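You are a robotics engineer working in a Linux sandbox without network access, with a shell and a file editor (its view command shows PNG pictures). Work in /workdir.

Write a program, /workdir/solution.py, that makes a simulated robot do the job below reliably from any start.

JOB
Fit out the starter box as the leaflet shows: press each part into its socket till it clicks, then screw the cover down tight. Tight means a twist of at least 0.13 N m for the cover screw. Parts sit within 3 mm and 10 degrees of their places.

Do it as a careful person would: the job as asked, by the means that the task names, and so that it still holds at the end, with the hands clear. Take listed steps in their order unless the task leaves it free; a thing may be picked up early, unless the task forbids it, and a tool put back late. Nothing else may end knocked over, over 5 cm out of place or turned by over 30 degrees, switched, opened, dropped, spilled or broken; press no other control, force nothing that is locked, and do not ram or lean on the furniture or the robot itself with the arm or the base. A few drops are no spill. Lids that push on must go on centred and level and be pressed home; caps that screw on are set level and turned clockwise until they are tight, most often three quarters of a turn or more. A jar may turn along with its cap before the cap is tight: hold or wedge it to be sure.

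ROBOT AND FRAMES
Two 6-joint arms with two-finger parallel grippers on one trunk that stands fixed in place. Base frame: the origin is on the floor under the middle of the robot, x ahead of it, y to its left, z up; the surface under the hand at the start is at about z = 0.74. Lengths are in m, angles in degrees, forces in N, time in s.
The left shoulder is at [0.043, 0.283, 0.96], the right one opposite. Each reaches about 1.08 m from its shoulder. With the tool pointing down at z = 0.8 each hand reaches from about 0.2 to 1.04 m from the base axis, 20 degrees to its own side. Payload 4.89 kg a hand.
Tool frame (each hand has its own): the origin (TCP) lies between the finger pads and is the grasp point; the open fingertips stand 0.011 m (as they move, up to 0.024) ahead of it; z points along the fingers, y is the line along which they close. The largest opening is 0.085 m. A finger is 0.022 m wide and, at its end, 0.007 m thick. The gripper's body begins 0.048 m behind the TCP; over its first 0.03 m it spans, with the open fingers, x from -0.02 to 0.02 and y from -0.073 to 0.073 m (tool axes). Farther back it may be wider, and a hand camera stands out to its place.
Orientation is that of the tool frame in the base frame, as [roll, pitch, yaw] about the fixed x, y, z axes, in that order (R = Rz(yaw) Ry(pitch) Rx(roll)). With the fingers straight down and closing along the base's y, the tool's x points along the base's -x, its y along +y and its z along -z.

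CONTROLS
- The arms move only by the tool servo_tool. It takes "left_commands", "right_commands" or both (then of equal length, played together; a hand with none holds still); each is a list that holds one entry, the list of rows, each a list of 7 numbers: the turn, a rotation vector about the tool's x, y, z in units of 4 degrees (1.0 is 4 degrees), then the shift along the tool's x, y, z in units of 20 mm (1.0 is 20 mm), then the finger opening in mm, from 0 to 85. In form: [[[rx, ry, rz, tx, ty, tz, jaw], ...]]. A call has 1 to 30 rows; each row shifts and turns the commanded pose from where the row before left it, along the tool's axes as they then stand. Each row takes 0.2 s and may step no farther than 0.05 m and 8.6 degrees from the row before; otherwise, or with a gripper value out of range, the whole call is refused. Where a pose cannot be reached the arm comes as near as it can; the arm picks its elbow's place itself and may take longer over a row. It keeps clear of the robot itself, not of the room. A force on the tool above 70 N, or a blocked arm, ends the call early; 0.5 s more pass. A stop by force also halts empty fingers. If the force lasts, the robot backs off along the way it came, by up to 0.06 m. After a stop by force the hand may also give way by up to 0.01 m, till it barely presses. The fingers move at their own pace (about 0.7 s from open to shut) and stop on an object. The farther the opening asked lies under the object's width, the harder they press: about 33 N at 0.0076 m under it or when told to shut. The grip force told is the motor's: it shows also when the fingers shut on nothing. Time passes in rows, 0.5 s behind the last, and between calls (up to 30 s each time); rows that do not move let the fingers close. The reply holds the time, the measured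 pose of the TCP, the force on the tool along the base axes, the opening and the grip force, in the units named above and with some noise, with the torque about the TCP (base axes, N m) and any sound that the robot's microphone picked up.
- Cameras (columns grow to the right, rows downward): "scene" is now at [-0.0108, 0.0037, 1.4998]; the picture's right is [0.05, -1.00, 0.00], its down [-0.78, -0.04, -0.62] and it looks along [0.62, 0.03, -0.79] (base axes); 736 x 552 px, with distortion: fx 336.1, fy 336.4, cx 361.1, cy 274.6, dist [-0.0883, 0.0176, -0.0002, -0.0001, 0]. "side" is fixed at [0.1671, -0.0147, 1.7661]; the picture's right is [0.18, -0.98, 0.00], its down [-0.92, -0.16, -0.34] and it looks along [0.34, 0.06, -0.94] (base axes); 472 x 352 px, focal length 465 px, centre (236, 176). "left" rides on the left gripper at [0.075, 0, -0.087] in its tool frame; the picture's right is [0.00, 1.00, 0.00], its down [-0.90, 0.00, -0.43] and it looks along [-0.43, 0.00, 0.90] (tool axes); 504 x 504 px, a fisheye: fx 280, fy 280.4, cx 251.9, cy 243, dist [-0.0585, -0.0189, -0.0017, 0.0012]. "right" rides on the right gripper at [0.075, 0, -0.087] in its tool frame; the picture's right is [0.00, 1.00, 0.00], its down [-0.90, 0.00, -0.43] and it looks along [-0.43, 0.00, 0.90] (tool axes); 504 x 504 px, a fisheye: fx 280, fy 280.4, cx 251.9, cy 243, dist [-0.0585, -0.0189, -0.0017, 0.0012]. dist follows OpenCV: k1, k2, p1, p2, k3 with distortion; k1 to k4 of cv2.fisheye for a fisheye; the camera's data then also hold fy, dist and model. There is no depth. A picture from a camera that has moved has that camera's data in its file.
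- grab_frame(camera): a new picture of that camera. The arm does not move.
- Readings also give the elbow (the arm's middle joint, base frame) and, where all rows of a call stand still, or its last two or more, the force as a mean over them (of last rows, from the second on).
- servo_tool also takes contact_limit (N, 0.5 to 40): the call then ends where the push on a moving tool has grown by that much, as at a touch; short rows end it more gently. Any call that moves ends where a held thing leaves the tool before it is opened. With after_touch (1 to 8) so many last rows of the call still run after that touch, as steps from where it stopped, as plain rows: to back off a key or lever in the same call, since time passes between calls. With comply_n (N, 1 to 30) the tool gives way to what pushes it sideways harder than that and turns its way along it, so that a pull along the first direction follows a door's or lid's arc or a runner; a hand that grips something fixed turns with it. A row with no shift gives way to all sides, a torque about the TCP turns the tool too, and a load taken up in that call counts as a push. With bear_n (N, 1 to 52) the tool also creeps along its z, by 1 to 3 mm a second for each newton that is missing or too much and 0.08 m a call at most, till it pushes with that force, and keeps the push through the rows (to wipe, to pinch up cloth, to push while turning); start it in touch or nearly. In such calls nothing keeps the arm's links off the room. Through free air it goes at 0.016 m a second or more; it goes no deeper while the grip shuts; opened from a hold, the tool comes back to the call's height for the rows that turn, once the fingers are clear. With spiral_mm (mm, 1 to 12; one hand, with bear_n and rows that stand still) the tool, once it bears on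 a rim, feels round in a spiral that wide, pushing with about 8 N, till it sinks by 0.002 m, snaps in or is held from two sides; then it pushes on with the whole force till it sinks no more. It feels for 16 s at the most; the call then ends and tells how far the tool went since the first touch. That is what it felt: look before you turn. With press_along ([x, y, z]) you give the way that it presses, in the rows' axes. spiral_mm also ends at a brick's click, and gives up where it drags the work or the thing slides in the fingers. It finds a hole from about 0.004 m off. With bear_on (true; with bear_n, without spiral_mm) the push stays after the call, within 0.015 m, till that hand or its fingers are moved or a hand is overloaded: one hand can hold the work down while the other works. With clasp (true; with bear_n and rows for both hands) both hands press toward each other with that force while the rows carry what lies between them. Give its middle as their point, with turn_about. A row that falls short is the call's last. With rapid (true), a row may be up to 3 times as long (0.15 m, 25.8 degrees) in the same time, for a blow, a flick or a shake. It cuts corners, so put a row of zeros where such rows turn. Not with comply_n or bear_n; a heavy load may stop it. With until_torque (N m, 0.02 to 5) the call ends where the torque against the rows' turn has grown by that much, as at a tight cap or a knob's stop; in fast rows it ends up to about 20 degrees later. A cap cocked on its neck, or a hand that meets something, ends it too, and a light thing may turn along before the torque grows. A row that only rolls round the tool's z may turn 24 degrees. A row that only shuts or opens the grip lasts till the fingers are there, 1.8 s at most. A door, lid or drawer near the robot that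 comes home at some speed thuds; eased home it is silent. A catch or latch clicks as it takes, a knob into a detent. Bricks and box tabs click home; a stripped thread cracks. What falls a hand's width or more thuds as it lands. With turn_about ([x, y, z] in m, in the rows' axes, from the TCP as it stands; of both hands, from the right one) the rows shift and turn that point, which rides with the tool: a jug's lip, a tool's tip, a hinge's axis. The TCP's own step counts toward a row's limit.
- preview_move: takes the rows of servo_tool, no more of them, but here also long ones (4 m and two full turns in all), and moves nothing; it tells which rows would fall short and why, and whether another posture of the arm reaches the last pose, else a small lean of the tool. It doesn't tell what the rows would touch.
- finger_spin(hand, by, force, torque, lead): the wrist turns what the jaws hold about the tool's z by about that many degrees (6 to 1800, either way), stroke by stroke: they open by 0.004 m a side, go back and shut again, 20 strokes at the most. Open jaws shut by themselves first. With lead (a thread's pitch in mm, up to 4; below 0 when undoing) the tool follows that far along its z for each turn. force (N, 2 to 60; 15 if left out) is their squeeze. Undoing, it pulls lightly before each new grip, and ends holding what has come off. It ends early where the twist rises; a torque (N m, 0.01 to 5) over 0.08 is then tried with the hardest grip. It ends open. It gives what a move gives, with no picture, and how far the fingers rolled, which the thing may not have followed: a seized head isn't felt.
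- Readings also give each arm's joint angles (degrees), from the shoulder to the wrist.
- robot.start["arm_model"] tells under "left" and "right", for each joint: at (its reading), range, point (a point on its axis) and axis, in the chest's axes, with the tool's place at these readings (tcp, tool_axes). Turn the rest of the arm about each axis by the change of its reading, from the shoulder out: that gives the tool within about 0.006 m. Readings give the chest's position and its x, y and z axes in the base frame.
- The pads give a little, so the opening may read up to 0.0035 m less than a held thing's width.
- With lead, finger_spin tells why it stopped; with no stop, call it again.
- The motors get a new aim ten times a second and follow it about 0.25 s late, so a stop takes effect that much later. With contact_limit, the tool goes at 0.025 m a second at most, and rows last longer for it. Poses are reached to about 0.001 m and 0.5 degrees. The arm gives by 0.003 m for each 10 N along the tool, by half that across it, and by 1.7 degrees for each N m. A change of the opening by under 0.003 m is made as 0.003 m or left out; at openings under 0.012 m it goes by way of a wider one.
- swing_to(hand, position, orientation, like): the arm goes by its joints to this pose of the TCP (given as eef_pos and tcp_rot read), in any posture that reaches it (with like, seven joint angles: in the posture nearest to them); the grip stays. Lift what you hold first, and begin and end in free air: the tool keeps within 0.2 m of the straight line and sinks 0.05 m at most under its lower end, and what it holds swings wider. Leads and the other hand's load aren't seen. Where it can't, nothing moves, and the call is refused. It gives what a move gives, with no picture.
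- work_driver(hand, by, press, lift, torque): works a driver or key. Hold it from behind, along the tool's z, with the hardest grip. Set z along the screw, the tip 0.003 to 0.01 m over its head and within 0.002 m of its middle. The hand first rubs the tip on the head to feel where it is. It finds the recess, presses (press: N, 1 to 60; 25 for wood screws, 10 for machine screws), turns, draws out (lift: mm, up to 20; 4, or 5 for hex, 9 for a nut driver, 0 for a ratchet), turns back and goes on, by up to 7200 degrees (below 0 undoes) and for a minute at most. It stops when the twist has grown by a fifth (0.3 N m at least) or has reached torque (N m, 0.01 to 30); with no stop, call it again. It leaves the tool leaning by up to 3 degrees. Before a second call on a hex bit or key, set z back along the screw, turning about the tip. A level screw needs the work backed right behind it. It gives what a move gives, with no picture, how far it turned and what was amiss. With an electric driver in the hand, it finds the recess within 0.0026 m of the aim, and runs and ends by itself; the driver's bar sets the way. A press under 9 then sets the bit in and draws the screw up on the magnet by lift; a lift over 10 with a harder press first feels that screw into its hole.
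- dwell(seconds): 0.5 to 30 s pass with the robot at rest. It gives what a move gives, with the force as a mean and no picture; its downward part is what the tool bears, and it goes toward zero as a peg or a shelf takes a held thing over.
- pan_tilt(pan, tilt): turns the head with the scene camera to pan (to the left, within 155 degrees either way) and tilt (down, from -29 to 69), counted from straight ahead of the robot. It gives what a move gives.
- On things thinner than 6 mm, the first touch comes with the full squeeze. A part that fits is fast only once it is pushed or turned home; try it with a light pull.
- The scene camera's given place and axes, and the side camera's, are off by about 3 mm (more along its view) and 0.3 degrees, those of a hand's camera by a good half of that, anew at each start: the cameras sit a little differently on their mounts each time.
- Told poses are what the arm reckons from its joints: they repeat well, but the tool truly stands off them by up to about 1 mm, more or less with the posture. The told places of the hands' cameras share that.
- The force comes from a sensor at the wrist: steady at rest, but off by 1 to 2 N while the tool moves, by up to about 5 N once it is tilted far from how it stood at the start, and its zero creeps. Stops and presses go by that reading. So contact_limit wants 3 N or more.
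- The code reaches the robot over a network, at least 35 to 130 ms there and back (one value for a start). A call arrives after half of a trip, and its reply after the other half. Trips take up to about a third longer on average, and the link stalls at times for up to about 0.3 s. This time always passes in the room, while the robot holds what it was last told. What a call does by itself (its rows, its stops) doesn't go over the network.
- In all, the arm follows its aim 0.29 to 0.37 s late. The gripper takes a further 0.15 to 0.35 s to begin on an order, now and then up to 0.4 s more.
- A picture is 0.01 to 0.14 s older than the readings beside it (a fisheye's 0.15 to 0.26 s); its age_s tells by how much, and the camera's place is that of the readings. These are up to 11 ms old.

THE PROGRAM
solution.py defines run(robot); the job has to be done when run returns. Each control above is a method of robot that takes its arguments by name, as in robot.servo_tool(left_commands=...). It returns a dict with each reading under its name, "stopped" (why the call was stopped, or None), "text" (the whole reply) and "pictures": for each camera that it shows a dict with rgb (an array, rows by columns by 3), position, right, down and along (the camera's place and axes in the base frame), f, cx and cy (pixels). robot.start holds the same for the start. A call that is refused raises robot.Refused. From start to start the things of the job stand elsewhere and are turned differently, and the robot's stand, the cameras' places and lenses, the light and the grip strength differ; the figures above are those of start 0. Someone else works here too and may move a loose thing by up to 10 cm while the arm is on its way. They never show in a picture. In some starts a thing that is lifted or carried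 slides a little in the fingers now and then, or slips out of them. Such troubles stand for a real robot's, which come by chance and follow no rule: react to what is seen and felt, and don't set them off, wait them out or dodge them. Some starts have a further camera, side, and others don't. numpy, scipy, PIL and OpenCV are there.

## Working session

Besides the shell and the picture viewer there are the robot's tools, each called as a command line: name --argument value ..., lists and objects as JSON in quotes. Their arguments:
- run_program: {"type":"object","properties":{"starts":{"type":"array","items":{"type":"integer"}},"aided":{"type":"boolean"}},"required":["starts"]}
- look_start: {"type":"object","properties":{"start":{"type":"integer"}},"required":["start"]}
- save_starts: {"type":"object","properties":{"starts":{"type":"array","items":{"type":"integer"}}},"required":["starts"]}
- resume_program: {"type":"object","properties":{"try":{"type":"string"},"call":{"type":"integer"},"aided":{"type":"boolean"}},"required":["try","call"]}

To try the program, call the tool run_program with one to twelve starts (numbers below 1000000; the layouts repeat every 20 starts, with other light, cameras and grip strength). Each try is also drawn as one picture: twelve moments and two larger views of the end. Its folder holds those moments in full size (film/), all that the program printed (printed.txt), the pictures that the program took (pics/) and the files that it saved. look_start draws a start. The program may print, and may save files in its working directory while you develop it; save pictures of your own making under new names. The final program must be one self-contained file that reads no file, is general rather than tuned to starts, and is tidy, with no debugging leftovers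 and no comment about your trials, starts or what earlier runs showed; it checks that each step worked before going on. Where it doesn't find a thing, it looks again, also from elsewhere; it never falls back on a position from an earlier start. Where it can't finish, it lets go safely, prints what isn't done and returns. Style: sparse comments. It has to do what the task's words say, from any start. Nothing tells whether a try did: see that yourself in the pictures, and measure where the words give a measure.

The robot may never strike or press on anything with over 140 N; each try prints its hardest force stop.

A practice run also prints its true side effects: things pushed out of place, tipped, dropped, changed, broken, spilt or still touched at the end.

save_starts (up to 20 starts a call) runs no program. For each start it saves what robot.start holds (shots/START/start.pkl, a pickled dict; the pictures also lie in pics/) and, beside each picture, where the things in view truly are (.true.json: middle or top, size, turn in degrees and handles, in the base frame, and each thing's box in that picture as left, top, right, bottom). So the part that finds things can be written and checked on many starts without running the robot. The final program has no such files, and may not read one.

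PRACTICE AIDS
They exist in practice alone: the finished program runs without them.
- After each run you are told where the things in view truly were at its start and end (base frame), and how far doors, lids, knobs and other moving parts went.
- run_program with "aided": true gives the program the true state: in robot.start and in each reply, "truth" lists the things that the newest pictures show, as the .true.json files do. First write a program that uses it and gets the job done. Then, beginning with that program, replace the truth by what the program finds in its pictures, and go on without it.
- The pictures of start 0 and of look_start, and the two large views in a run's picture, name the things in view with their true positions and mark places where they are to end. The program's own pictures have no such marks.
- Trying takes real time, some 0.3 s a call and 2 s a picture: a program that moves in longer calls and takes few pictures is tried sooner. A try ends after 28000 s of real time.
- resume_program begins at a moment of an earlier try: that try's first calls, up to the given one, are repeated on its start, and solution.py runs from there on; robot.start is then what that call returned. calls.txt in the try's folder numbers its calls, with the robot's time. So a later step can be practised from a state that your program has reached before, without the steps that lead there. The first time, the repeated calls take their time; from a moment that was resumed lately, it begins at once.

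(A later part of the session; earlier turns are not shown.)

```bash
cd /workdir && cat src/a_geom.py src/b_model.py
```

```text
"""Fit out the starter box: press the parts into their sockets, put the cover on, screw it down.

Lengths are in mm and poses are 4 x 4 matrices in the robot's base frame.
"""
from collections import namedtuple
from functools import cache

import cv2
import numpy as np
from scipy.linalg import block_diag, inv
from scipy.ndimage import gaussian_filter
from scipy.spatial.transform import Rotation

X, Y, Z = np.eye(3)
RNG = np.random.default_rng(1)


# ---------------------------------------------------------------- geometry

def unit(v):
    return v / (np.linalg.norm(v, axis=-1, keepdims=True) + 1e-12)


def turn(vector):
    """Rotation matrices for rotation vectors in degrees."""
    vector = np.asarray(vector, float)
    return Rotation.from_rotvec(vector.reshape(-1, 3), degrees=True).as_matrix().reshape(vector.shape + (3,))


def angle(a, b):
    return np.degrees(np.arccos(np.clip(((a[..., :3, :3] * b[..., :3, :3]).sum((-1, -2)) - 1) / 2, -1, 1)))


def pose(p=(0, 0, 0), R=np.eye(3)):
    p, R = np.asarray(p, float), np.asarray(R, float)
    T = np.zeros(np.broadcast_shapes(p.shape[:-1], R.shape[:-2]) + (4, 4))
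    T[..., :3, :3], T[..., :3, 3], T[..., 3, 3] = R, p, 1
    return T


def spin(vector):
    return pose(R=turn(vector))


def raised(T, height):
    return pose(height * Z) @ T


def nudged(T, step):
    """Shift by step[:3] and turn about the pose's own origin by step[3:], both in base axes."""
    return pose(T[..., :3, 3] + step[..., :3], turn(step[..., 3:]) @ T[..., :3, :3])


def place(T, points):
    return np.asarray(points, float) @ np.swapaxes(T[..., :3, :3], -1, -2) + T[..., None, :3, 3]


def grid(*axes):
    return np.stack(np.meshgrid(*axes, indexing='ij'), -1).reshape(-1, len(axes)).astype(float)


def mids(length, step):
    n = max(1, int(round(length / step)))
    return (np.arange(n) + 0.5) / n


class Solid:
    """A convex body spanned by stacked rings of corners."""

    def __init__(self, rings, colour):
        self.rings, self.colour = np.array(rings, float), colour
        self.corners = self.rings.reshape(-1, 3)
        r, after = self.rings, np.roll(self.rings, -1, 1)
        side = unit(np.cross(after[1:] - r[:-1], r[1:] - after[:-1]))
        cap = unit(np.cross(r[0, 1] - r[0, 0], r[0, 2] - r[0, 1]))
        self.normals = np.vstack([side.reshape(-1, 3), -cap, cap])
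        self.offsets = (self.corners @ self.normals.T).max(0)
        self.low, self.high = self.corners.min(0), self.corners.max(0)
        bands = np.concatenate([[side[0] * 0 - cap], side, [side[0] * 0 + cap]])
        self.edges = np.concatenate([np.stack(e, -2).reshape(-1, 4, 3) for e in (
            (r, after, bands[:-1], bands[1:]), (r[:-1], r[1:], side, np.roll(side, 1, 1)))])
        self.quads = list(np.stack([r[:-1], after[:-1], after[1:], r[1:]], -2).reshape(-1, 4, 3))
        for ring in (r[0, ::-1], r[-1]):
            fan = [np.array([ring.mean(0), a, b, ring.mean(0)]) for a, b in zip(ring, np.roll(ring, -1, 0))]
            self.quads += [ring] if len(ring) == 4 else fan

    def at(self, T):
        return Solid(place(T, self.rings), self.colour)

    def gap(self, points):
        return (points @ self.normals.T - self.offsets).max(-1)

    def hides(self, points, eye, grow):
        a, b = points @ self.normals.T - self.offsets - grow, self.normals @ eye - self.offsets - grow
        t = a / (a - b + 1e-12)
        return ~((a > 0) & (b > 0)).any(1) & (np.where(a > 0, t, 0).max(1) < np.where(b > 0, t, 1).min(1))

    def skin(self, step):
        """Points all over the surface, and their outward normals scaled by area."""
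        points, normals = [], []
        for a, b, c, d in self.quads:
            u, v = grid(mids(np.linalg.norm(b - a), step), mids(np.linalg.norm(c - b), step)).T[..., None]
            points.append(a + u * (b - a) + v * (d - a) + u * v * (a - b + c - d))
            normals.append(np.cross(b - a + v * (a - b + c - d), d - a + u * (a - b + c - d)) / len(u))
        return np.vstack(points), np.vstack(normals)

    def wire(self, step):
        """Points along the edges, each with its stretch of the edge and the normals of its two faces."""
        rows = []
        for a, b, n, m in self.edges:
            us = mids(np.linalg.norm(b - a), step)
            rows += [(a + u * (b - a), (b - a) / len(us), n, m) for u in us]
        return np.array(rows)


def slab(levels, colour=None, at=(0, 0)):
    """Rectangular solid from (z, length along x, length along y) levels."""
    signs = np.array([[1, -1], [1, 1], [-1, 1], [-1, -1]]) / 2
    return Solid([np.c_[signs * (sx, sy) + at, [z] * 4] for z, sx, sy in levels], colour)


def box(sx, sy, z0, z1, colour=None, at=(0, 0)):
    return slab([(z0, sx, sy), (z1, sx, sy)], colour, at)


def cushion(sx, sy, sz, r, colour):
    """Box about the origin with its edges rounded to radius r."""
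    a = np.radians(grid(np.arange(0, 360, 90), [0, 45, 90]).sum(1))
    corners = np.repeat([[1, 1], [-1, 1], [-1, -1], [1, -1]], 3, 0) * (sx / 2 - r, sy / 2 - r)
    outward = np.c_[np.cos(a), np.sin(a)]
    return Solid([np.c_[corners + r * np.cos(b) * outward, [np.sign(b) * (sz / 2 - r) + r * np.sin(b)] * 12]
                  for b in np.radians([-80, -45, -0.01, 0.01, 45, 80])], colour)


def lathe(levels, colour=None, at=(0, 0), n=24):
    """Round solid from (z, radius) levels."""
    a = np.arange(n) * 2 * np.pi / n
    return Solid([np.c_[r * np.cos(a) + at[0], r * np.sin(a) + at[1], [z] * n] for z, r in levels], colour)


def rod(r, z0, z1, colour=None, at=(0, 0), n=24):
    return lathe([(z0, r), (z1, r)], colour, at, n)


class Thing:
    """Solids that move together. Those with a colour are the ones looked for in pictures."""

    def __init__(self, name, solids, T=None):
        self.name, self.solids, self.T = name, solids, T
        self.marks = [s for s in solids if s.colour]
        self.corners = np.vstack([s.corners for s in solids])
        self.low, self.high = self.corners.min(0), self.corners.max(0)
        self.size = np.linalg.norm(self.corners, axis=1).max()

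    @cache
    def shell(self):
        return np.vstack([s.skin(max(3, self.size / 15))[0] for s in self.solids] + [s.corners for s in self.solids])

    @cache
    def wire(self, step):
        return np.concatenate([s.wire(step) for s in self.marks])

    @cache
    def patches(self):
        """Each colour with the points and normals of the outer surface that has it."""
        parts = {}
        for solid in (s for s in self.marks if s.colour != 'clear'):
            points, normals = solid.skin(max(4.5, np.linalg.norm(solid.high - solid.low) / 16))
            free = np.all([s.gap(points + unit(normals)) > 0 for s in self.solids], 0)
            parts.setdefault(solid.colour, []).append(np.c_[points, normals][free])
        return [(colour, *np.hsplit(np.vstack(rows), 2)) for colour, rows in parts.items()]


def inside(columns, low, high):
    x, y, z = columns
    return np.flatnonzero((z < high[2]) & (z > low[2]) & (x > low[0]) & (x < high[0]) & (y > low[1]) & (y < high[1]))


def gap(things, points, most=10):
    """How far each point is from the nearest thing (negative inside), up to most."""
    flat = np.ascontiguousarray(points.reshape(-1, 3).T)
    out = np.full(flat.shape[1], float(most))
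    low, high = flat.min(1, initial=1e9) - most, flat.max(1, initial=-1e9) + most
    for thing in things:
        R, p = thing.T[:3, :3], thing.T[:3, 3]
        if (p + thing.size > low).all() and (p - thing.size < high).all():
            local = R.T @ flat - (R.T @ p)[:, None]
            near = inside(local, thing.low - most, thing.high + most)
            local = local[:, near]
            for s in thing.solids if len(near) else ():
                k = inside(local, s.low - most, s.high + most)
                if len(k):
                    out[near[k]] = np.minimum(out[near[k]], (s.normals @ local[:, k] - s.offsets[:, None]).max(0))
    return out.reshape(points.shape[:-1])


def hidden(things, points, eye, grow=0.0):
    out = np.zeros(len(points), bool)
    for thing in things if len(points) else ():
        R, p = thing.T[:3, :3], thing.T[:3, 3]
        local, e = (points - p) @ R, (eye - p) @ R
        ray = e - local
        length = (ray * ray).sum(1)
        for s in thing.solids:
            to = (s.low + s.high) / 2 - local
            miss = to - ray * np.clip((to * ray).sum(1) / length, 0, 1)[:, None]
            near = np.flatnonzero(~out & ((miss * miss).sum(1) < (np.linalg.norm(s.high - s.low) / 2 + 2) ** 2))
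            if len(near):
                out[near] = s.hides(local[near], e, grow)
    return out


# ---------------------------------------------------------------- the kit
# The base's and the board's origin is the middle of the base, on the board's top.

TABLE, FLOOR, POST = -17, 12, 72
CLIPS = [(-44.6, 58.2), (-15.2, 58.2)]
CRADLES = [(25, -262), (25, -316)]
HOLDERS = [(-47, 147), (-47, -155)]
HOLES = [(0, 98), (0, -98)]


def socket(sx, sy, rim, colour, at):
    return [box(sx + 6.6, sy + 6.6, FLOOR, rim, colour, at), box(sx + 0.6, sy + 0.6, rim, rim + 0.05, 'pcb', at)]


def ring(r, colour, at):
    return [rod(r + 3.7, FLOOR, 22, colour, at, 32), rod(r + 0.4, 22, 22.05, 'pcb', at, 32)]


def base_solids():
    solids = [box(124, 214, 0, FLOOR, 'pcb'), box(138, 228, 0, FLOOR - 1)]
    for side in (-1, 1):
        solids += [box(3, 220, FLOOR, 22, 'white', (63.5 * side, 0)),
                   box(130, 3, FLOOR, 22, 'white', (0, 108.5 * side))]
        for x, y in CLIPS:
            solids += [box(21, 9, FLOOR, 26, at=(x, y + 19.5 * side)), box(12, 3, FLOOR, 24, at=(x, y + 27.3 * side))]
    for at in HOLES:
        solids += [rod(6.3, FLOOR, 56, None, at, 12), rod(6.3, 56, POST, 'brass', at)]
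    for y, colour in ((10, 'red'), (-18, 'yellow'), (-46, 'green')):
        solids += socket(20, 14, 20, colour, (-34, y))
    solids += socket(30, 16, 21, 'grey', (-33, -77)) + socket(36, 18, 21, 'grey', (30, -74))
    solids += [box(38.3, 28.6, FLOOR, 21, 'grey', (28, -38))]
    return solids + ring(17, 'white', (30, 64)) + ring(20, 'grey', (30, 10))


def board_solids():
    board, frame = box(240, 700, TABLE, 0, 'wood', (25, 0)), box(144, 234, 0, 6)
    table = box(900, 1500, TABLE - 30, TABLE, at=(50, 0))
    walls = [box(900, 50, TABLE, 900, at=(50, -725)), box(50, 1500, TABLE, 900, at=(465, 0))]
    holders = [rod(7.5, 0, 15, None, at, 12) for at in HOLDERS]
    cradles = [box(6, 20, 0, 9, at=(x + dx, y)) for dx in (-17, 17) for x, y in CRADLES]
    return [board, table, frame, *walls, *holders, *cradles]


def leaflet_solids():
    """The leaning sheet with its prop, and the strip of table that shows at its foot."""
    levels = [[(back, -210, z), (back, 210, z), (front, 210, z), (front, -210, z)]
              for z, front, back in ((0, -95, 96), (265, 50, 53))]
    return [Solid(levels, 'white'), box(30, 420, -1, 0, 'table', (-110, 0))]


def plug(sx, sy, height, colour):
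    return slab([(-height / 2, sx - 1.6, sy - 1.6), (0.8 - height / 2, sx, sy), (height / 2, sx, sy)], colour)


def badge(x, sx, sy, z, beside, contrast):
    """Points on the mark at a part's top end, points beside it, and the least contrast between them."""
    mark = grid(x + np.linspace(-sx, sx, 7) / 2, np.linspace(-sy, sy, 3) / 2, [z])
    return mark, (mark + np.c_[beside, [0] * len(beside)][:, None]).reshape(-1, 3) if beside else None, contrast


HALF_TURN = spin([0 * Z, 180 * Z])
FULL_TURN = spin(np.arange(0, 360, 15)[:, None] * Z)
FLIPS = spin([0 * X, 180 * X])


class Part(Thing):
    """A loose thing, drawn upright about the middle of its first solid, by which it is gripped.

    The body is what its pose is fitted by, the trim tells its ends and sides apart. seat is its place in the base's
    frame, twins are the turns that leave it alike, lean is how far the tool may lean when putting it there, and
    stand is where the board keeps it, if it has a place of its own.
    """

    def __init__(self, name, body, seat, twins, trim=(), mark=None, lean=2, stand=None):
        super().__init__(name, [*body, *trim])
        self.body, self.trim = Thing(name, body), Thing(name, trim) if trim else None
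        self.seat, self.twins, self.mark, self.lean, self.stand = seat, twins, mark, lean, stand
        self.grips = [*body, *(s for s in trim if s.colour == body[0].colour)]
        self.half, self.round = body[0].high, len(body[0].rings[0]) > 12
        self.seated = self.pressed = False
        self.gripped = self.mishaps = self.sweeps = 0
        self.last, self.decoys = None, []


def fuses():
    body = [rod(7, -13, 13, 'cream'), rod(7, 13, 25.5, 'brass'), rod(7, -25.5, -13, 'brass')]
    twins = (FULL_TURN[:, None] @ FLIPS).reshape(-1, 4, 4)
    return [Part('fuse', body, pose((*at, 23), turn(90 * X)), twins, lean=17) for at in CLIPS]


def plugs():
    def part(name, body, x, y, twins, trim=(), mark=None):
        return Part(name, [body], pose((x, y, FLOOR + body.high[2])), twins, trim, mark)

    def jumper(colour, y, contrast):
        return part(colour + ' jumper', plug(20, 14, 24, colour), -34, y, HALF_TURN,
                    mark=badge(0, 10, 1.5, 12, [(0, 4.3), (0, -4.3)], contrast))

    keyed = HALF_TURN[:1]
    switch = lathe([(-14, 19.2), (-13.2, 19.9), (2, 19.9), (10, 18.4), (14, 14.5)], 'white', n=48)
    nipple = rod(2.5, 20, 32, 'brass', n=8).at(pose((0, 0, -4), turn(-90 * Y)))
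    can = lathe([(-26, 16.2), (-25.2, 17), (24.6, 17), (26, 15.6)], 'black', n=24)
    return [jumper('green', -46, 0.2), jumper('yellow', -18, 0.1), jumper('red', 10, 0.2),
            part('breaker', plug(30, 16, 30, 'grey'), -33, -77, HALF_TURN, [rod(4, 17, 23, 'red', n=12)]),
            part('air switch', switch, 30, 10, keyed, [nipple],
                 badge(0, 3, 3, 14, [(0, 9), (0, -9), (9, 0), (-9, 0)], 0.4)),
            part('capacitor', can, 30, 64, FULL_TURN, mark=badge(0, 16, 16, 26, [], 0.8)),
            part('relay', plug(28, 22, 36, 'orange'), 29.7, -38, keyed, [box(3.5, 4, -18, 18, 'orange', (-15.75, 0))],
                 badge(-8.5, 3, 8, 18, [(8.5, 0), (15, 0)], 0.3)),
            part('surge module', plug(36, 18, 42, 'blue'), 30, -74, HALF_TURN,
                 mark=badge(0, 6, 7, 21, [(12, 0), (-12, 0)], 0.3))]


def cover():
    handle = cushion(70, 18, 20, 2.5, 'zinc')
    hood = [box(220, 130, -62, -10, 'clear'), box(227, 137, -72, -62, 'clear')]
    return Part('cover', [handle], pose((0, 0, 86), turn(90 * Z)), HALF_TURN, hood, stand=(25, 245, 0))


def screws():
    knob, shaft = rod(10.7, -6, 6, 'black'), rod(2.3, -21, -6, 'white', n=8)
    return [Part('screw', [knob], pose((*hole, 90)), FULL_TURN, [shaft], stand=(*holder, 2))
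            for hole, holder in zip(HOLES, HOLDERS)]
```

```bash
cd /workdir && cat src/c_vision.py src/d_find.py
```

```text
# ---------------------------------------------------------------- pictures

# name: (colour in full light, deepest shade, gloss)
PAINTS = {
    'wood': ((240, 195, 128), 0.3, 10), 'table': ((132, 161, 126), 0.15, 6), 'pcb': ((56, 103, 65), 0.3, 21),
    'red': ((248, 64, 54), 0.22, 32), 'yellow': ((280, 222, 35), 0.2, 45), 'green': ((86, 181, 88), 0.2, 26),
    'orange': ((272, 144, 36), 0.22, 24), 'blue': ((64, 110, 190), 0.22, 22), 'brass': ((228, 172, 60), 0.3, 24),
    'cream': ((284, 260, 209), 0.6, 12), 'white': ((275, 259, 235), 0.35, 18), 'grey': ((118, 116, 112), 0.3, 18),
    'black': ((73, 70, 64), 0.3, 18), 'zinc': ((230, 228, 220), 0.4, 10)}
GROUNDS = {'wood': (200, 165, 110), 'table': (118, 146, 118)}


def paint_tables():
    """For each paint, how well each of 64 x 64 x 64 colours speaks for it."""
    density, n = {}, 200000
    for name, (colour, deepest, gloss) in PAINTS.items():
        shade = RNG.uniform(deepest, 1, (n, 1))
        bounce = np.exp((1 - shade) * RNG.random((n, 2)) @ [[0.17, 0, -0.28], [-0.14, 0, -0.1]])
        rgb = (shade * colour * bounce + RNG.exponential(gloss, (n, 1)) * (1, 0.96, 0.88)) * RNG.normal(1, 0.02, (n, 3))
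        counts = np.bincount(np.clip(rgb / 5, 0, 63).astype(int) @ (4096, 64, 1), minlength=64 ** 3)
        density[name] = gaussian_filter(counts.reshape(64, 64, 64) / n, 0.5).ravel()
    rival = {name: d * (1.5 if name in GROUNDS else 0.15) for name, d in density.items()}
    total = sum(rival.values()) + 1e-6
    return {name: np.float32(d / (d + total - rival[name])) for name, d in density.items()}


PAINT_TABLES = paint_tables()


class Camera:
    """What is learnt about a camera: its colour gains and how it really sits on its mount."""

    def __init__(self):
        self.gain, self.mount = np.ones(3, np.float32), np.eye(4)


class Shot:
    def __init__(self, picture, camera, fingers=None):
        """fingers: whether the hand's fingers are wide open, to mask them; None for no mask."""
        u, _, vt = np.linalg.svd(np.array([picture['right'], picture['down'], picture['along']], float).T)
        self.told, self.camera = pose(np.array(picture['position']) * 1000, u @ vt), camera
        self.focal = np.array([picture['f'], picture.get('fy', picture['f'])], np.float32)
        self.centre = np.array([picture['cx'], picture['cy']], np.float32)
        self.dist, self.fisheye = [float(k) for k in picture.get('dist', [0] * 4)], picture.get('model') == 'fisheye'
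        self.rgb = cv2.GaussianBlur(picture['rgb'].astype(np.float32), (0, 0), 0.6)
        self.clear = np.zeros(self.rgb.shape[:2], np.float32)
        self.clear[2:-2, 2:-2] = 1
        if fingers is not None:
            v, u = np.indices(self.clear.shape)
            x, y = abs(u - self.centre[0]) / self.focal[0], (v - self.centre[1]) / self.focal[1]
            between = (x < 0.3) & (y + 0.9 * x < 0.74) & (y < 0.55) & fingers
            self.clear *= (np.hypot(x, y) < 0.92) & ((y < 0.12) | between)
        self.maps = {}

    @property
    def T(self):
        return self.told @ self.camera.mount

    @property
    def eye(self):
        return self.T[:3, 3]

    def project(self, points):
        T, k = self.T.astype(points.dtype), self.dist
        q = (points - T[:3, 3]) @ T[:3, :3]
        r = np.sqrt(q[..., 0] ** 2 + q[..., 1] ** 2) + 1e-6
        a = np.minimum(np.arctan2(r, q[..., 2]), 1.2) if self.fisheye else np.minimum(r / np.maximum(q[..., 2], 1), 2)
        a2 = a * a
        a = a * (1 + a2 * (k[0] + a2 * (k[1] + (a2 * (k[2] + a2 * k[3]) if self.fisheye else 0))))
        return q[..., :2] * (a / r)[..., None] * self.focal + self.centre

    def colours(self, uv):
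        return lookup(self.rgb, uv) * self.camera.gain

    def paint(self, name, blur=0):
        """How likely each pixel shows that paint; 0 where the hand or the lens's rim is."""
        if len(self.maps) > 10:
            self.maps.clear()
        if (name, blur) not in self.maps:
            if blur:
                image = cv2.GaussianBlur(self.paint(name), (0, 0), blur)
            else:
                cells = np.minimum(self.rgb * self.camera.gain / 5, 63).astype(np.int32)
                image = PAINT_TABLES[name][cells[..., 0] * 4096 + cells[..., 1] * 64 + cells[..., 2]] * self.clear
            self.maps[name, blur] = image
        return self.maps[name, blur]

    def ridges(self, blur):
        if blur not in self.maps:
            rgb = self.rgb * self.camera.gain
            slope = np.sqrt(sum((cv2.Sobel(rgb, -1, dx, 1 - dx) ** 2).sum(2) for dx in (0, 1))) / 8
            self.maps[blur] = cv2.GaussianBlur(slope / (slope + 14) * self.clear, (0, 0), blur)
        return self.maps[blur]

    def sees(self, points, things, grow=0.0):
        seen = lookup(self.clear, self.project(points)) > 0.99
        lifted = points[seen] + unit(self.eye - points[seen]) * 0.3
        seen[seen] = ~hidden(things, lifted, self.eye, grow)
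        return seen


def lookup(image, uv):
    flat = np.asarray(uv, np.float32).reshape(-1, 2)
    padded = np.zeros((len(flat) // 256 + 1, 256, 2), np.float32)
    padded.reshape(-1, 2)[:len(flat)] = flat
    values = cv2.remap(image, padded, None, cv2.INTER_LINEAR)
    return values.reshape((-1,) + image.shape[2:])[:len(flat)].reshape(uv.shape[:-1] + image.shape[2:])


def balance(shots, points, things, paint):
    """Set the camera's gains so that these points of a known surface get its colour."""
    seen = np.vstack([lookup(s.rgb, s.project(points[s.sees(points, things)])) for s in shots])
    if len(seen) > 20:
        shots[0].camera.gain = np.float32(GROUNDS[paint] / np.median(seen, 0))
        for shot in shots:
            shot.maps.clear()


def coverage(thing, shots, poses, blur):
    """For each pose, how well the thing's colours fill its outline, from about -1 to 1."""
    score, area = np.zeros(len(poses)), 0
    for colour, points, normals in thing.patches():
        points = place(poses, points).astype(np.float32)
        for shot in shots:
            towards = np.einsum('nij,ni->nj', poses[:, :3, :3], unit(shot.eye - poses[:, :3, 3]))
            values = lookup(2 * shot.paint(colour, blur) - shot.clear, shot.project(points))
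            score += (np.maximum(towards @ normals.T, 0) * values).sum(1)
            area += np.linalg.norm(normals, axis=1).sum() / 4
    return score / area


def outlining(thing, shots, poses, blur):
    """For each pose, how much contrast there is along the thing's outline."""
    wire, score = thing.wire(max(5, thing.size / 12)), 0
    for shot in shots:
        towards = np.einsum('nij,ni->nj', poses[:, :3, :3], unit(shot.eye - poses[:, :3, 3]))
        i, k = np.nonzero((towards @ wire[:, 2].T) * (towards @ wire[:, 3].T) < 0)
        points = np.einsum('nij,nj->ni', poses[i, :3, :3], wire[k, 0]) + poses[i, :3, 3]
        values = lookup(shot.ridges(blur), shot.project(points.astype(np.float32)))
        lengths = np.linalg.norm(wire[k, 1], axis=1)
        score += np.bincount(i, values * lengths, len(poses)) / (np.bincount(i, lengths, len(poses)) + 1e-6)
    return score / len(shots)


def likeness(thing, shots, poses, blur):
    return coverage(thing, shots, poses, blur) + 2 * outlining(thing, shots, poses, blur)


def climb(thing, shots, others, poses, spread, keep, rounds, blur=2):
    """Improve the best of these poses by random steps of that spread. Best first."""
    def merit(poses, blur):
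        sunk = -gap(others, place(poses, thing.solids[0].corners[::1 + len(thing.solids[0].corners) // 24]), 0).min(1)
        return likeness(thing, shots, poses, blur) - 0.04 * np.maximum(sunk - 2, 0)

    scores = np.concatenate([merit(poses[i:i + 600], blur) for i in range(0, len(poses), 600)])
    poses = poses[np.argsort(-scores)[:keep]]
    for scale in np.geomspace(1, 0.15, rounds):
        steps = RNG.normal(size=(len(poses), 20, 6)) * spread * scale * (RNG.random((len(poses), 20, 6)) < 0.6)
        steps[:, 0] = 0
        tries = nudged(poses[:, None], steps)
        scores = merit(tries.reshape(-1, 4, 4), blur if scale > 0.5 else blur / 2).reshape(len(poses), -1)
        poses = tries[np.arange(len(poses)), scores.argmax(1)]
    return poses[np.argsort(-scores.max(1))]


def visible_edges(thing, shot, others):
    wire = thing.wire(max(2, thing.size / 40))
    points, (along, a, b) = place(thing.T, wire[:, 0]), np.moveaxis(wire[:, 1:] @ thing.T[:3, :3].T, 1, 0)
    towards = unit(shot.eye - points)
    fa, fb = (a * towards).sum(1), (b * towards).sum(1)
    keep = (fa * fb < 0) | ((np.minimum(fa, fb) > 0.2) & ((a * b).sum(1) < 0.5))
    keep[keep] = shot.sees(points[keep] + unit(a + b)[keep] * 0.2, [thing]) & shot.sees(points[keep], others, -1)
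    return points[keep], unit(along[keep])


def edge_offsets(shot, points, along, reach):
    """How many pixels off the nearest strong edge is, how strong, and how it moves with the point."""
    uv = shot.project(points)
    tangent = unit(shot.project(points + along * 0.1) - uv)
    normal = tangent[:, ::-1] * (1, -1)
    steps = np.arange(-reach - 1.5, reach + 1.6, 0.5)
    line = uv[:, None] + steps[:, None] * normal[:, None]
    profile = sum(shot.colours(line + k * tangent[:, None]) for k in (-1.2, 0, 1.2)) / 3
    slope = np.linalg.norm(profile[:, 4:] - profile[:, :-4], axis=2) / 2
    before, here, after = slope[:, :-2], slope[:, 1:-1], slope[:, 2:]
    steps = steps[3:-3]
    merit = np.sqrt(here) * ((here >= before) & (here > after)) * np.exp(-(steps / reach) ** 2)
    at = np.arange(len(points)), merit.argmax(1)
    fine = 0.25 * (after - before)[at] / np.maximum((2 * here - before - after)[at], 1e-6)
    strength = np.clip((here[at] - 3) / 10, 0, 1) * (merit[at] > 0)
    moves = np.stack([((shot.project(points + 0.1 * e) - uv) * normal).sum(1) * 10 for e in np.eye(3)], 1)
    return steps[at[1]] + np.clip(fine, -0.25, 0.25), strength, moves


def refine(thing, shots, others, spread, reaches=(4, 3, 2, 2), mount=False, axes=np.eye(3)):
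    """Move the thing, and with mount the camera's mount, till its edges lie on those in the shots.

    spread is how far the pose may be off along and about the axes. Returns the share of edges that match.
    """
    sigma = block_diag(axes, axes, np.eye(6)) * np.r_[spread, np.array([3, 3, 3, 0.3, 0.3, 0.3]) * mount]
    total, share = np.zeros(12), 0
    for reach in reaches:
        rows = []
        for shot in shots:
            points, along = visible_edges(thing, shot, others)
            if len(points):
                offset, strength, moves = edge_offsets(shot, points, along, reach)
                R = shot.T[:3, :3]
                rows.append(np.c_[offset, strength, moves, np.radians(np.cross(points - thing.T[:3, 3], moves)),
                                  -moves @ R, -np.radians(np.cross(points - shot.eye, moves)) @ R])
        if sum(len(r) for r in rows) < 12:
            return 0
        rows = np.vstack(rows)
        offset, strength, J = rows[:, 0], rows[:, 1], rows[:, 2:] @ sigma
        step = np.zeros(12)
        for _ in range(5):
            weight = strength / (1 + ((offset - J @ step) / (0.25 * reach)) ** 2)
            step = np.linalg.solve(J.T * weight @ J + np.eye(12), J.T * weight @ offset - total)
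        total += step
        share = np.mean(np.sqrt(strength) * np.exp(-((offset - J @ step) / 0.8) ** 2))
        thing.T = nudged(thing.T, (sigma @ step)[:6])
        if mount:
            shots[0].camera.mount = shots[0].camera.mount @ nudged(np.eye(4), (sigma @ step)[6:])
    return share


def calibrate(thing, shots):
    """Fit a level thing and the camera's mount together, from many starts. Returns the share of edges that match."""
    camera, start, results = shots[0].camera, thing.T, []
    for _ in range(40):
        camera.mount = nudged(np.eye(4), RNG.normal(size=6) * [2, 2, 2.5, 0.2, 0.2, 0.2])
        thing.T = nudged(start, RNG.normal(size=6) * [1.2, 1.2, 1.2, 0, 0, 0.2])
        share = refine(thing, shots, [], [5, 5, 3, 0, 0, 2], (6, 5, 4, 3, 2, 2, 2), mount=True)
        results.append((share, thing.T, camera.mount))
        share, start, mount = max(results, key=lambda r: r[0])
    thing.T, camera.mount = start, mount
    return share


def filling(thing, shot, others):
    """How much of the thing shows in the shot, and how much of that has its colour."""
    shown = right = whole = 0
    for colour, points, normals in thing.patches():
        points = place(thing.T, points)
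        weight = (normals @ thing.T[:3, :3].T * unit(shot.eye - points)).sum(1)
        points, weight = points[weight > 0], weight[weight > 0]
        seen = weight * (shot.sees(points, [thing]) & shot.sees(points, others, -1))
        whole, shown = whole + weight.sum(), shown + seen.sum()
        right += seen @ lookup(shot.paint(colour), shot.project(points))
    return shown / whole, right / max(shown, 1e-6)


# ---------------------------------------------------------------- finding things

FOUND, SURE = 0.26, 0.3
FLAT = np.array([1, 1, 0, 0, 0, 1])
ANY_TURN = Rotation.random(500, random_state=1).as_matrix()
RESTING = (turn(np.arange(0, 180, 15)[:, None, None] * Z) @ turn([0 * X, 90 * X, 90 * Y])).reshape(-1, 3, 3)


def match(thing, shots, others):
    """How much of what shows of the thing has its colour; None if too little shows."""
    shown, right = np.array([filling(thing, s, others) for s in shots]).T
    return shown @ right / shown.sum() if shown.sum() > 0.5 else None


def levelling(part, R):
    """The least turn (a vector, degrees) that lets the part rest on a flat top."""
    ups = [R[:, 2], unit(Z - R[2, 2] * R[:, 2])] if part.round else list(R.T)
    up = max(ups, key=lambda u: abs(u[2]))
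    return unit(np.cross(up * np.sign(up[2]), Z)) * np.degrees(np.arccos(min(1, abs(up[2]))))


def plausible(part, T, others):
    """Up to 1 for a pose in which the part rests on something, sinks into nothing and isn't its twin."""
    if gap([t for t in others if t.name == part.name], T[None, :3, 3])[0] < 0:
        return 0
    clearance, propped = gap(others, place(T, part.body.shell())).min(), part.body.low[2] - part.low[2]
    level = np.linalg.norm(levelling(part, T[:3, :3])) < 5
    return np.exp(-max(0, clearance - propped - 2, -clearance - 2) / 8) * (1 if level else 0.9)


def fit(part, shots, others, near, *guesses):
    """Fit the part's whole pose near a point, trying the guessed poses too. Returns how well it fits, from 0 to 1."""
    body = part.body
    shots = [s for s in shots if s.sees(near[None], others, -3)[0]]
    shots = sorted(shots, key=lambda s: np.linalg.norm(s.eye - near))[:6]
    if len(shots) < 2:
        return 0
    middle = climb(body, shots, others, pose(near, RESTING), [6, 6, 6, 0, 0, 0], 3, 5)[0, :3, 3]
    level = [climb(body, shots, others, pose(middle, RESTING[k::3]), [3, 3, 3, 0, 0, 10], 2, 9)[0] for k in range(3)]
    askew = pose(level[0][:3, 3] + RNG.normal(0, 3, (len(ANY_TURN), 3)), ANY_TURN)
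    askew = climb(body, shots, others, askew, [4, 4, 4, 14, 14, 14], 10, 14)
    results = []
    for T in (*guesses, *level, *askew):
        corners = place(T, body.solids[0].corners)
        if len(results) < 8 and all(gap([Thing('', body.solids, U)], corners).max() > 1.5 for _, U in results):
            body.T = T
            share = refine(body, shots, others, [3, 3, 3, 6, 6, 6])
            results.append((share * np.sqrt(match(body, shots, others) or 0) * plausible(part, body.T, others), body.T))
    filled = coverage(body, shots, np.array([T for _, T in results]), 1)
    quality, part.T = results[np.argmax([q for q, _ in results] + filled)]
    return quality


def spots(part, shots, others, area):
    """Places in the area (x, y, z axes of a grid) where all shots show the part's colour, likeliest first."""
    points = grid(*area).astype(np.float32)
    votes = seen = 0
    for shot in shots:
        uv = shot.project(points)
        votes, seen = votes + lookup(shot.paint(part.solids[0].colour, 2.5), uv), seen + lookup(shot.clear, uv)
    score, room = (votes / np.maximum(seen, 2)) ** 2, part.half.min() - 3
    score[score > 0.05] *= gap(others, points[score > 0.05], room + 1) > room
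    score = score.reshape([len(a) for a in area])
    score = (score - 0.7 * gaussian_filter(score.max(2), 5)[..., None]).ravel()
    keep = np.flatnonzero(score > 0.08)
    found = []
    while len(keep) and len(found) < 16:
        found.append(points[keep[score[keep].argmax()]].astype(float))
        keep = keep[np.linalg.norm(points[keep] - found[-1], axis=1) > 30]
    return found


def search(part, shots, others, area):
    best = 0, None
    for near in spots(part, shots, others, area):
        quality = fit(part, shots, others, near)
        if quality > best[0] and all(np.linalg.norm(part.T[:3, 3] - decoy) > 15 for decoy in part.decoys):
            best = quality, part.T
        if best[0] > 0.5:
            break
    part.T = best[1]
    return best[0]


def scan(thing, shots, reach, step, spread=FLAT):
    """Find a big thing within reach (x, y, yaw) of its present pose. Returns the share of edges that match."""
    xs, ys, yaws = (np.linspace(-r, r, 1 + int(2 * r / s)) for r, s in zip(reach, (step, step, 6)))
    poses = nudged(thing.T, grid(xs, ys, [0], [0], [0], yaws))
    poses = climb(thing, shots, [], poses, spread * [step, step, step / 2, 3, 3, 4], 24, 12, 5)
    results = []
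    for thing.T in climb(thing, shots, [], poses, spread * [4, 4, 2, 1, 1, 1], 8, 8):
        results.append((refine(thing, shots, [], spread * [3, 3, 2, 1, 1, 1], (6, 4, 3, 2)), thing.T))
    share, thing.T = max(results, key=lambda r: r[0])
    return share


def fit_hood(cover, shots, others, handle):
    """Roll the cover about this pose of its handle, level if in doubt. Returns the share of edges that match."""
    level, results = nudged(handle, np.r_[0, 0, 0, levelling(cover, handle[:3, :3])]), []
    for cover.T in (level, *handle @ spin(np.arange(-30, 31, 5)[:, None] * X)):
        share = refine(cover, shots, others, [0.3, 0.3, 0.3, 2, 2, 0.5], (4, 3, 2))
        results.append((share * (1 if cover.T[2, 2] > 0.9999 else 0.85), cover.T))
    share, cover.T = max(results, key=lambda r: r[0])
    return share


def fit_cover(cover, shots, others, guesses):
    """Fit the cover from these poses of its handle. Returns how well handle and hood fit, from 0 to 1."""
    handle, fits, results = cover.body, [], []
    for handle.T in guesses:
        share = refine(handle, shots, [], [4, 4, 4, 3, 5, 3], (7, 5, 3, 2, 2))
        fits.append((share * np.sqrt(match(handle, shots, []) or 0), handle.T))
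    for quality, T in sorted(fits, key=lambda r: -r[0]):
        if len(results) < 10 and all(np.linalg.norm((T - U)[:3, 3]) > 10 for _, U in results):
            results.append((np.sqrt(quality * fit_hood(cover, shots, others, T)), cover.T))
    quality, cover.T = max(results, key=lambda r: r[0])
    return quality


def handles(shots, around):
    """Poses round this one in which the shots seem to show the cover's handle, likeliest first."""
    handle, steps = Thing('handle', [box(69, 17, -9.5, 9.5, 'zinc')]), np.arange(-120, 121, 40)
    tile = grid(np.arange(-15, 16, 10), np.arange(-15, 16, 10), [-5, 5], [0], [0], np.arange(0, 180, 15))
    poses = np.array([climb(handle, shots, [], nudged(around, tile + shift), [4, 4, 4, 3, 6, 6], 2, 8, 3)[0]
                      for shift in grid(steps, steps, np.arange(-10, 70, 20), [0], [0], [0])])
    return poses[np.argsort(-likeness(handle, shots, poses, 1))[:60]]


def evidence(part, T, shots, others):
    """How much the shots speak for the part's top mark and trim being where pose T has them; 0 if out of sight."""
    total = -2.0 if part.trim and gap(others, place(T, part.trim.corners)).min() < -4 else 0.0
    for shot in shots:
        if part.trim:
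            part.trim.T = part.body.T = T
            shown, right = filling(part.trim, shot, others + [part.body])
            total += shown * (2 * right + 3 * outlining(part.trim, [shot], T[None], 0.7)[0] - 1.55)
        if part.mark:
            mark, beside, least = part.mark
            facing = unit(shot.eye - T[:3, 3]) @ T[:3, 2]
            if facing > 0.3 and shot.sees(place(T, mark), others, -1).mean() > 0.9:
                here = shot.colours(shot.project(place(T, mark))).mean(0)
                if beside is None:
                    contrast = np.log(here / PAINTS['black'][0] / (0.45 + 0.55 * max(T[2, 2], 0))).mean() * 1.7
                else:
                    there = np.median(shot.colours(shot.project(place(T, beside))), 0)
                    contrast = np.linalg.norm(np.log((here + 20) / (there + 20)))
                total += 2 * facing ** 2 * min(contrast / least - 1, 1.5)
    return total


def orient(part, shots, others):
    """Of the poses that the body leaves open, take the one that the marks show."""
    if part.mark or part.trim:
        turns = spin(np.arange(0, 360, 5)[:, None] * Z) if part.round and len(part.twins) == 1 else HALF_TURN
        ends = spin(np.arange(0, 360, 90)[:, None] * Y) if part.half[0] == part.half[2] else FLIPS
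        poses = (part.T @ ends[:, None] @ turns).reshape(-1, 4, 4)
        part.T = max(poses, key=lambda T: evidence(part, T, shots, others))


def settle(part, shots, others):
    """Make the pose exact, and level if the shots allow it. Returns the share of edges that match."""
    share = refine(part, shots, others, [2, 2, 2, 4, 4, 4])
    free, levels = part.T, levelling(part, part.T[:3, :3])
    if np.linalg.norm(levels) < 8:
        part.T = nudged(free, np.r_[0, 0, 0, levels])
        level_share = refine(part, shots, others, [2, 2, 2, 0, 0, 4])
        if level_share > 0.92 * share or np.linalg.norm(levels) < max(2.5, 60 / part.body.size):
            return level_share
        part.T = free
    return share


def heaps(shots, known, area, top):
    """Whatever else hides the table, such as a towel, as upright prisms over the area (x, y, z axes of a grid)."""
    points, bare, seen = grid(*area), 0, 0
    for shot in shots:
        uv, sees = shot.project(points), shot.sees(points, known)
        bare, seen = bare + sees * lookup(shot.paint('table', 1) + shot.paint('wood', 1), uv), seen + sees
    covered = np.uint8((seen >= 2) & (bare < 0.25 * seen) & (gap(known, points, 6) > 5)).reshape(len(area[0]), -1)
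    covered = cv2.morphologyEx(covered, cv2.MORPH_CLOSE, np.ones((3, 3)))
    covered = cv2.morphologyEx(covered, cv2.MORPH_OPEN, np.ones((5, 5)))
    found = []
    for contour in cv2.findContours(covered, cv2.RETR_EXTERNAL, cv2.CHAIN_APPROX_SIMPLE)[0]:
        if cv2.contourArea(contour) > 120:
            j, i = cv2.approxPolyDP(cv2.convexHull(contour, clockwise=True), 0.7, True)[:, 0].T
            outline = np.c_[area[0][i], area[1][j]]
            rings = [np.c_[outline - outline.mean(0), [z] * len(i)] for z in (0, top)]
            found.append(Thing('cloth', [Solid(rings, None)], pose((*outline.mean(0), area[2][0] - 8))))
    return found
```

```bash
cd /workdir && cat src/e_hand.py src/f_plan.py
```

```text
# ---------------------------------------------------------------- hands

DOWN = np.diag([-1.0, 1, -1])
LENS = np.array([75, 0, -87])
WIDE = 85


class Setback(Exception):
    """A step did not go as it was meant to."""


def tool(heading, tilt=0):
    """Fingers down with the camera looking towards the heading, then tilted about the closing line."""
    return turn(heading * Z) @ DOWN @ turn(tilt * Y)


def tip(width):
    """How far the fingertips stand ahead of the TCP."""
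    return np.sqrt(55 ** 2 - (width / 2 - 6.6) ** 2) - 30.7


@cache
def gripper(width, spare=0):
    """The hand's solids, the fingers' first, when it is open by spare on each side of that width."""
    end, inner = tip(width), width / 2 + spare

    def finger(*levels):
        return Solid([np.array([(x, 0, 0), (x, thick, 0), (-x, thick, 0), (-x, 0, 0)]) + (0, inner, end - back)
                      for back, x, thick in levels], None)

    pieces = [finger((6, 11, 7), (0, 11, 7)), finger((20, 11, 15), (6, 11, 13.5)), finger((48, 14, 31), (20, 11, 15))]
    palm = box(40, 2 * inner + 26, -48, end - 38)
    body = slab([(-95, 40, 128 + inner / 2), (-48, 40, 128 + inner / 2), (end - 48, 28, 2 * inner + 62)])
    wrist = [rod(40, -240, -95, n=12), box(36, 36, -120, -85, at=(83, 0)), box(30, 44, -124, -87, at=(-42, 0))]
    return [piece.at(T) for piece in pieces for T in HALF_TURN] + [palm, body, *wrist]


@cache
def feelers(width, spare, rough):
    """Points on the hand, and the margin that each should keep."""
    rows = []
    for k, solid in enumerate(gripper(width, spare)):
        step, margin = (3.5, 0) if k < 4 else (6, 1) if k < 7 else (12, 5) if k != 8 else (20, 8)
        points = solid.corners
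        if not rough:
            points = np.vstack([points, solid.skin(step)[0], solid.wire(step * 0.8)[:, 0]])
        rows.append(np.c_[points, [margin] * len(points)])
    rows = np.vstack(rows)
    return rows[:, :3], rows[:, 3]


class Hand:
    def __init__(self, robot, side):
        self.robot, self.side, self.sign = robot, side, 1 if side == 'right' else -1
        self.root = 1000 * (np.array(robot.start['arm_model'][side]['point'][0]) + robot.start['chest position'])
        self.home = pose((360, -440 * self.sign, self.root[2] + 90), DOWN)
        self.camera, self.jaw, self.held, self.hold, self.clicked = Camera(), WIDE, None, None, False
        self.read(robot.start)

    def read(self, reply):
        R = Rotation.from_euler('xyz', reply[self.side + '_tcp_rot'], degrees=True).as_matrix()
        self.T = pose(1000 * np.array(reply[self.side + '_eef_pos']), R)
        self.width, self.stopped = 1000 * reply[self.side + '_gripper_width'], reply.get('stopped')
        heard = str(reply.get('heard') or '')
        if 'snap' in heard or 'pop' in heard:
            self.clicked = heard.rfind('snap') > heard.rfind('pop')
        if self.held:
            self.held.T = self.T @ inv(self.hold)

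    def parked(self):
        return np.linalg.norm((self.T - self.home)[:3, 3]) < 20

    def wrist(self, p, z):
        """The wrist's middle, the normal of the arm's plane and the direction of the wrist's link."""
        middle = p - 242 * z
        x, y = np.moveaxis(middle - self.root, -1, 0)[:2]
        heading = np.arctan2(y, x) - self.sign * np.arcsin(127 / np.maximum(np.hypot(x, y), 127))
        across = np.stack([-np.sin(heading), np.cos(heading), 0 * heading], -1)
        return middle, across, unit(np.cross(z, across))

    def twist(self, T):
        link = self.wrist(T[..., :3, 3], T[..., :3, 2])[2]
        return np.arctan2((link * T[..., :3, 1]).sum(-1), -(link * T[..., :3, 0]).sum(-1))

    def ease(self, T):
        """Positive where the arm reaches the pose, up to 1 where it does so easily."""
        middle, across, link = self.wrist(T[..., :3, 3], T[..., :3, 2])
        stretch = np.linalg.norm(middle - 100 * link - 127 * self.sign * across - self.root, axis=-1)
        folded = -self.sign * (T[..., :3, 2] * across).sum(-1)
        return np.min([(790 - stretch) / 50, (stretch - 190) / 50, (168 - np.degrees(abs(self.twist(T)))) / 25,
                       (-T[..., 2, 2] - 0.45) * 20, (0.8 - folded) * 15], 0).clip(None, 1)

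    def room(self, T, things, width, spare=0, rough=False, most=6):
        """The least clearance of hand and wrist at these poses."""
        points, margin = feelers(width, spare, rough)
        middle, across, link = self.wrist(T[..., :3, 3], T[..., :3, 2])
        joints = np.stack([middle, middle - 100 * link, middle - 100 * link - 127 * self.sign * across], -2)
        return np.minimum((gap(things, place(T, points), most + 8) - margin).min(-1),
                          gap(things, joints, most + 70).min(-1) - 70).clip(None, most)

    def path(self, a, b, step=45, degrees=8):
        """Poses from a to b that start and stop gently and never wind the wrist through its limit."""
        n, first, last = 1, self.twist(a), self.twist(b)
        while True:
            u = (1 - np.cos(np.linspace(0, np.pi, n + 1)))[:, None] / 2
            p, z = a[:3, 3] + u * (b - a)[:3, 3], unit(a[:3, 2] + u * (b - a)[:3, 2])
            link, twist = self.wrist(p, z)[2], first + u * (last - first)
            x = -link * np.cos(twist) - np.cross(z, link) * np.sin(twist)
            poses = pose(p, np.stack([x, np.cross(z, x), z], -1))
            excess = max(np.linalg.norm(np.diff(p, axis=0), axis=1).max() / step,
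                         angle(poses[1:], poses[:-1]).max() / degrees)
            if excess <= 1:
                return list(poses[1:])
            n = max(n + 1, int(n * min(excess, 4)))

    def run(self, poses, **options):
        last = self.T
        for i in range(0, len(poses), 30):
            rows = []
            for T in poses[i:i + 30]:
                step, last = inv(last) @ T, T
                turned = Rotation.from_matrix(step[:3, :3]).as_rotvec(degrees=True)
                rows.append(np.r_[turned / 4, step[:3, 3] / 20, self.jaw].tolist())
            self.read(self.robot.servo_tool(**{self.side + '_commands': [rows]}, **options))
            if self.held and (self.width < 0.65 * self.held.gripped or 'left the tool' in (self.stopped or '')):
                self.held.last, self.held.T, self.held = self.held.T, None, None
                raise Setback('it slipped out of the fingers')
            if self.stopped:
                if not options:
                    raise Setback(self.stopped)
                break

    def go(self, *stops, exact=False):
        poses, last = [], self.T
        for T in stops:
            poses += self.path(last, T, *((30, 6) if self.held else ()))
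            last = T
        self.run(poses + [last] * 2)
        for _ in range(3):
            off = np.linalg.norm((self.T - last)[:3, 3]) + angle(self.T, last)
            if off < (0.5 if exact else 4):
                return
            self.run(self.path(self.T, last) + [last] * 2)
        if off > 4:
            raise Setback('the arm fell short')

    def lower(self, T, limit=4):
        """Go gently to the pose or to a touch. Returns how far short of it the hand stopped."""
        count = int(np.linalg.norm((T - self.T)[:3, 3]) / 2.5) + 1
        self.run(pose(np.linspace(self.T[:3, 3], T[:3, 3], count + 1)[1:], T[:3, :3]), contact_limit=limit)
        return (self.T - T)[2, 3]

    def bear(self, force, **options):
        """Push straight down with that force."""
        self.run([self.T] * 6, bear_n=force, press_along=(-self.T[2, :3]).tolist(), **options)

    def set_jaw(self, opening):
        if opening != self.jaw:
            self.jaw = opening
            self.run([self.T])

    def picture(self):
        return self.robot.grab_frame(camera=self.side)['pictures'][self.side]

    def check_hold(self, picture):
        """See whether the held part has slid or swung in the fingers, and allow for a small slide."""
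        part, shot, results = self.held, Shot(picture, self.camera), []
        expected, fingers = part.T, [Thing('fingers', gripper(part.gripped, 0.5)[:4], self.T)]
        pads = self.T @ pose((tip(part.gripped) - 6) * Z)
        for slide, swing in grid(np.arange(0, 28, 3), [0, -10, 10, -20, 20, -30, 30]):
            part.T = pads @ spin(swing * Y) @ inv(pads) @ raised(expected, -slide)
            share = refine(part, [shot], fingers, [0.8, 0.8, 1.5, 1, 3, 1], (5, 3, 2), axes=self.T[:3, :3])
            results.append((share * np.sqrt(filling(part, shot, fingers)[1]), part.T))
        quality, shifted = max(results, key=lambda r: r[0])
        part.T = shifted if quality > results[0][0] + 0.25 else expected
        self.hold = inv(part.T) @ self.T
        if angle(part.T, expected) > 7 or (expected - part.T)[2, 3] > 12:
            raise Setback('it has shifted in the fingers')


# ---------------------------------------------------------------- planning a grip

# hold: the tool's pose in the part's frame. goal: the part's pose when it is put down.
Move = namedtuple('Move', 'hold width goal merit')

# What a grip must have: a patch of that size, that far behind the fingertips, and room round the hand.
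# weight is what the patch's size counts for against the room, step is how finely the grip's depth is chosen.
Demand = namedtuple('Demand', 'patch behind room weight step')
FIRM, SHALLOW = Demand(6, 2.5, 0.8, 0.25, 1.5), Demand(2.5, 0.5, 0.3, 1.5, 0.75)


def pinches(part):
    """For each pinch from above: the tool's pose in the part's frame, the width and the smaller patch touched."""
    up, closings = part.T[2, :3], [Z, -Z, X, -X, Y, -Y]
    if part.round:
        closings[2:] = FULL_TURN[:, :3, :3] @ (unit(np.cross(Z, up)) if abs(up[2]) < 0.99 else Y)
    corners = np.vstack([s.corners for s in part.grips])
    skin, normals = map(np.vstack, zip(*(s.skin(1.5) for s in part.grips)))
    for y in closings:
        low, high = (corners @ y).min(), (corners @ y).max()
        if abs(y @ up) < 0.6 and high - low < 56:
            z, touched = X if y[2] else -Z, min(skin @ y > high - 0.45, skin @ y < low + 0.45, key=np.sum)
            areas = np.linalg.norm(normals[touched], axis=1)
            for R in turn(np.arange(0, 360, 7.5)[:, None] * y) @ np.c_[np.cross(y, z), y, z]:
                if R[:, 2] @ up < -0.45:
                    yield pose((low + high) / 2 * y, R), round(high - low), skin[touched], areas


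def lift_line(pick):
    """The way out of a grip: as nearly straight up as the closing line allows."""
    return unit(Z - pick[2, 1] * pick[:3, 1])


def rough_moves(hand, part, others, goals, demand):
    """Moves that pass a rough check, each with its merit but for the room, and the most room that it may have."""
    tips = grid(np.arange(-15, 16, 3), [0], np.arange(-24, 24.1, demand.step))
    for pinch, width, patch, area in pinches(part):
        places, merits = goals(pinch[:3, :3])
        if not len(places):
            continue
        offset = (patch @ pinch[:3, :3])[None] - tips[:, None]
        size = np.sqrt(((abs(offset[..., 0]) < 10) & (offset[..., 2] < -demand.behind) & (offset[..., 2] > -36)) @ area)
        holds = pinch @ pose(tips - tip(width) * Z)
        picks = part.T @ holds
        ease = hand.ease(picks)
        keep = np.flatnonzero((size > demand.patch) & (ease > 0))
        keep = keep[hand.room(picks[keep], [part], width, 2.5, True) > 1]
        room = hand.room(picks[keep], others, width, 2.5, True)
        keep, room = keep[room > demand.room], room[room > demand.room]
        easy = np.minimum(ease[keep], hand.ease(places[:, None] @ holds[keep]))
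        k, j = np.nonzero(easy > 0)
        i = keep[j]
        puts = places[k] @ holds[i]
        variety = RNG.normal(0, 0.1 + 0.4 * part.mishaps, len(places))
        merit = (merits[k] + variety[k] + easy[k, j] + demand.weight * np.minimum(size[i], 18)
                 - 0.04 * abs(tips[i, 0]) - 1.5 * (picks[i, 2, 2] + puts[:, 2, 2]) - 3 * abs(picks[i, 2, 1]))
        room = np.minimum(room[j], hand.room(puts, others, width, 2, True, 4))
        for n in np.flatnonzero(room > demand.room):
            yield Move(holds[i[n]], width, places[k[n]], merit[n]), room[n]


def plan(hand, part, others, goals, demand):
    """The best move, or None. goals(R) gives places for the part and their merits, for tool axes R in its frame."""
    best = None
    for move, bound in sorted(rough_moves(hand, part, others, goals, demand), key=lambda o: -o[0].merit - o[1])[:3000]:
        least = max(demand.room, best.merit - move.merit + 0.05 if best else 0)
        if bound <= least:
            break
        room = pick_room(hand, part, others, part.T @ move.hold, move.width, 2.5)
        if room > least:
            room = min(room, hand.room(move.goal @ move.hold, others, move.width, 2, most=4))
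        if room > least:
            best = move._replace(merit=move.merit + room)
    return best


def pick_room(hand, part, others, pick, width, spare):
    poses = pose(np.array([[0], [8], [20]]) * lift_line(pick)) @ pick
    if hand.room(pick, [part], width, spare) < 1:
        return 0
    return hand.room(poses, others, width, spare).min()


def widest(room):
    """How far to open each finger, given the room that an opening leaves."""
    least = room(2.5)
    return max(spare for spare in (2.5, 4, 6, 8) if room(spare) >= min(least, 0.6 * spare) - 0.3)
```

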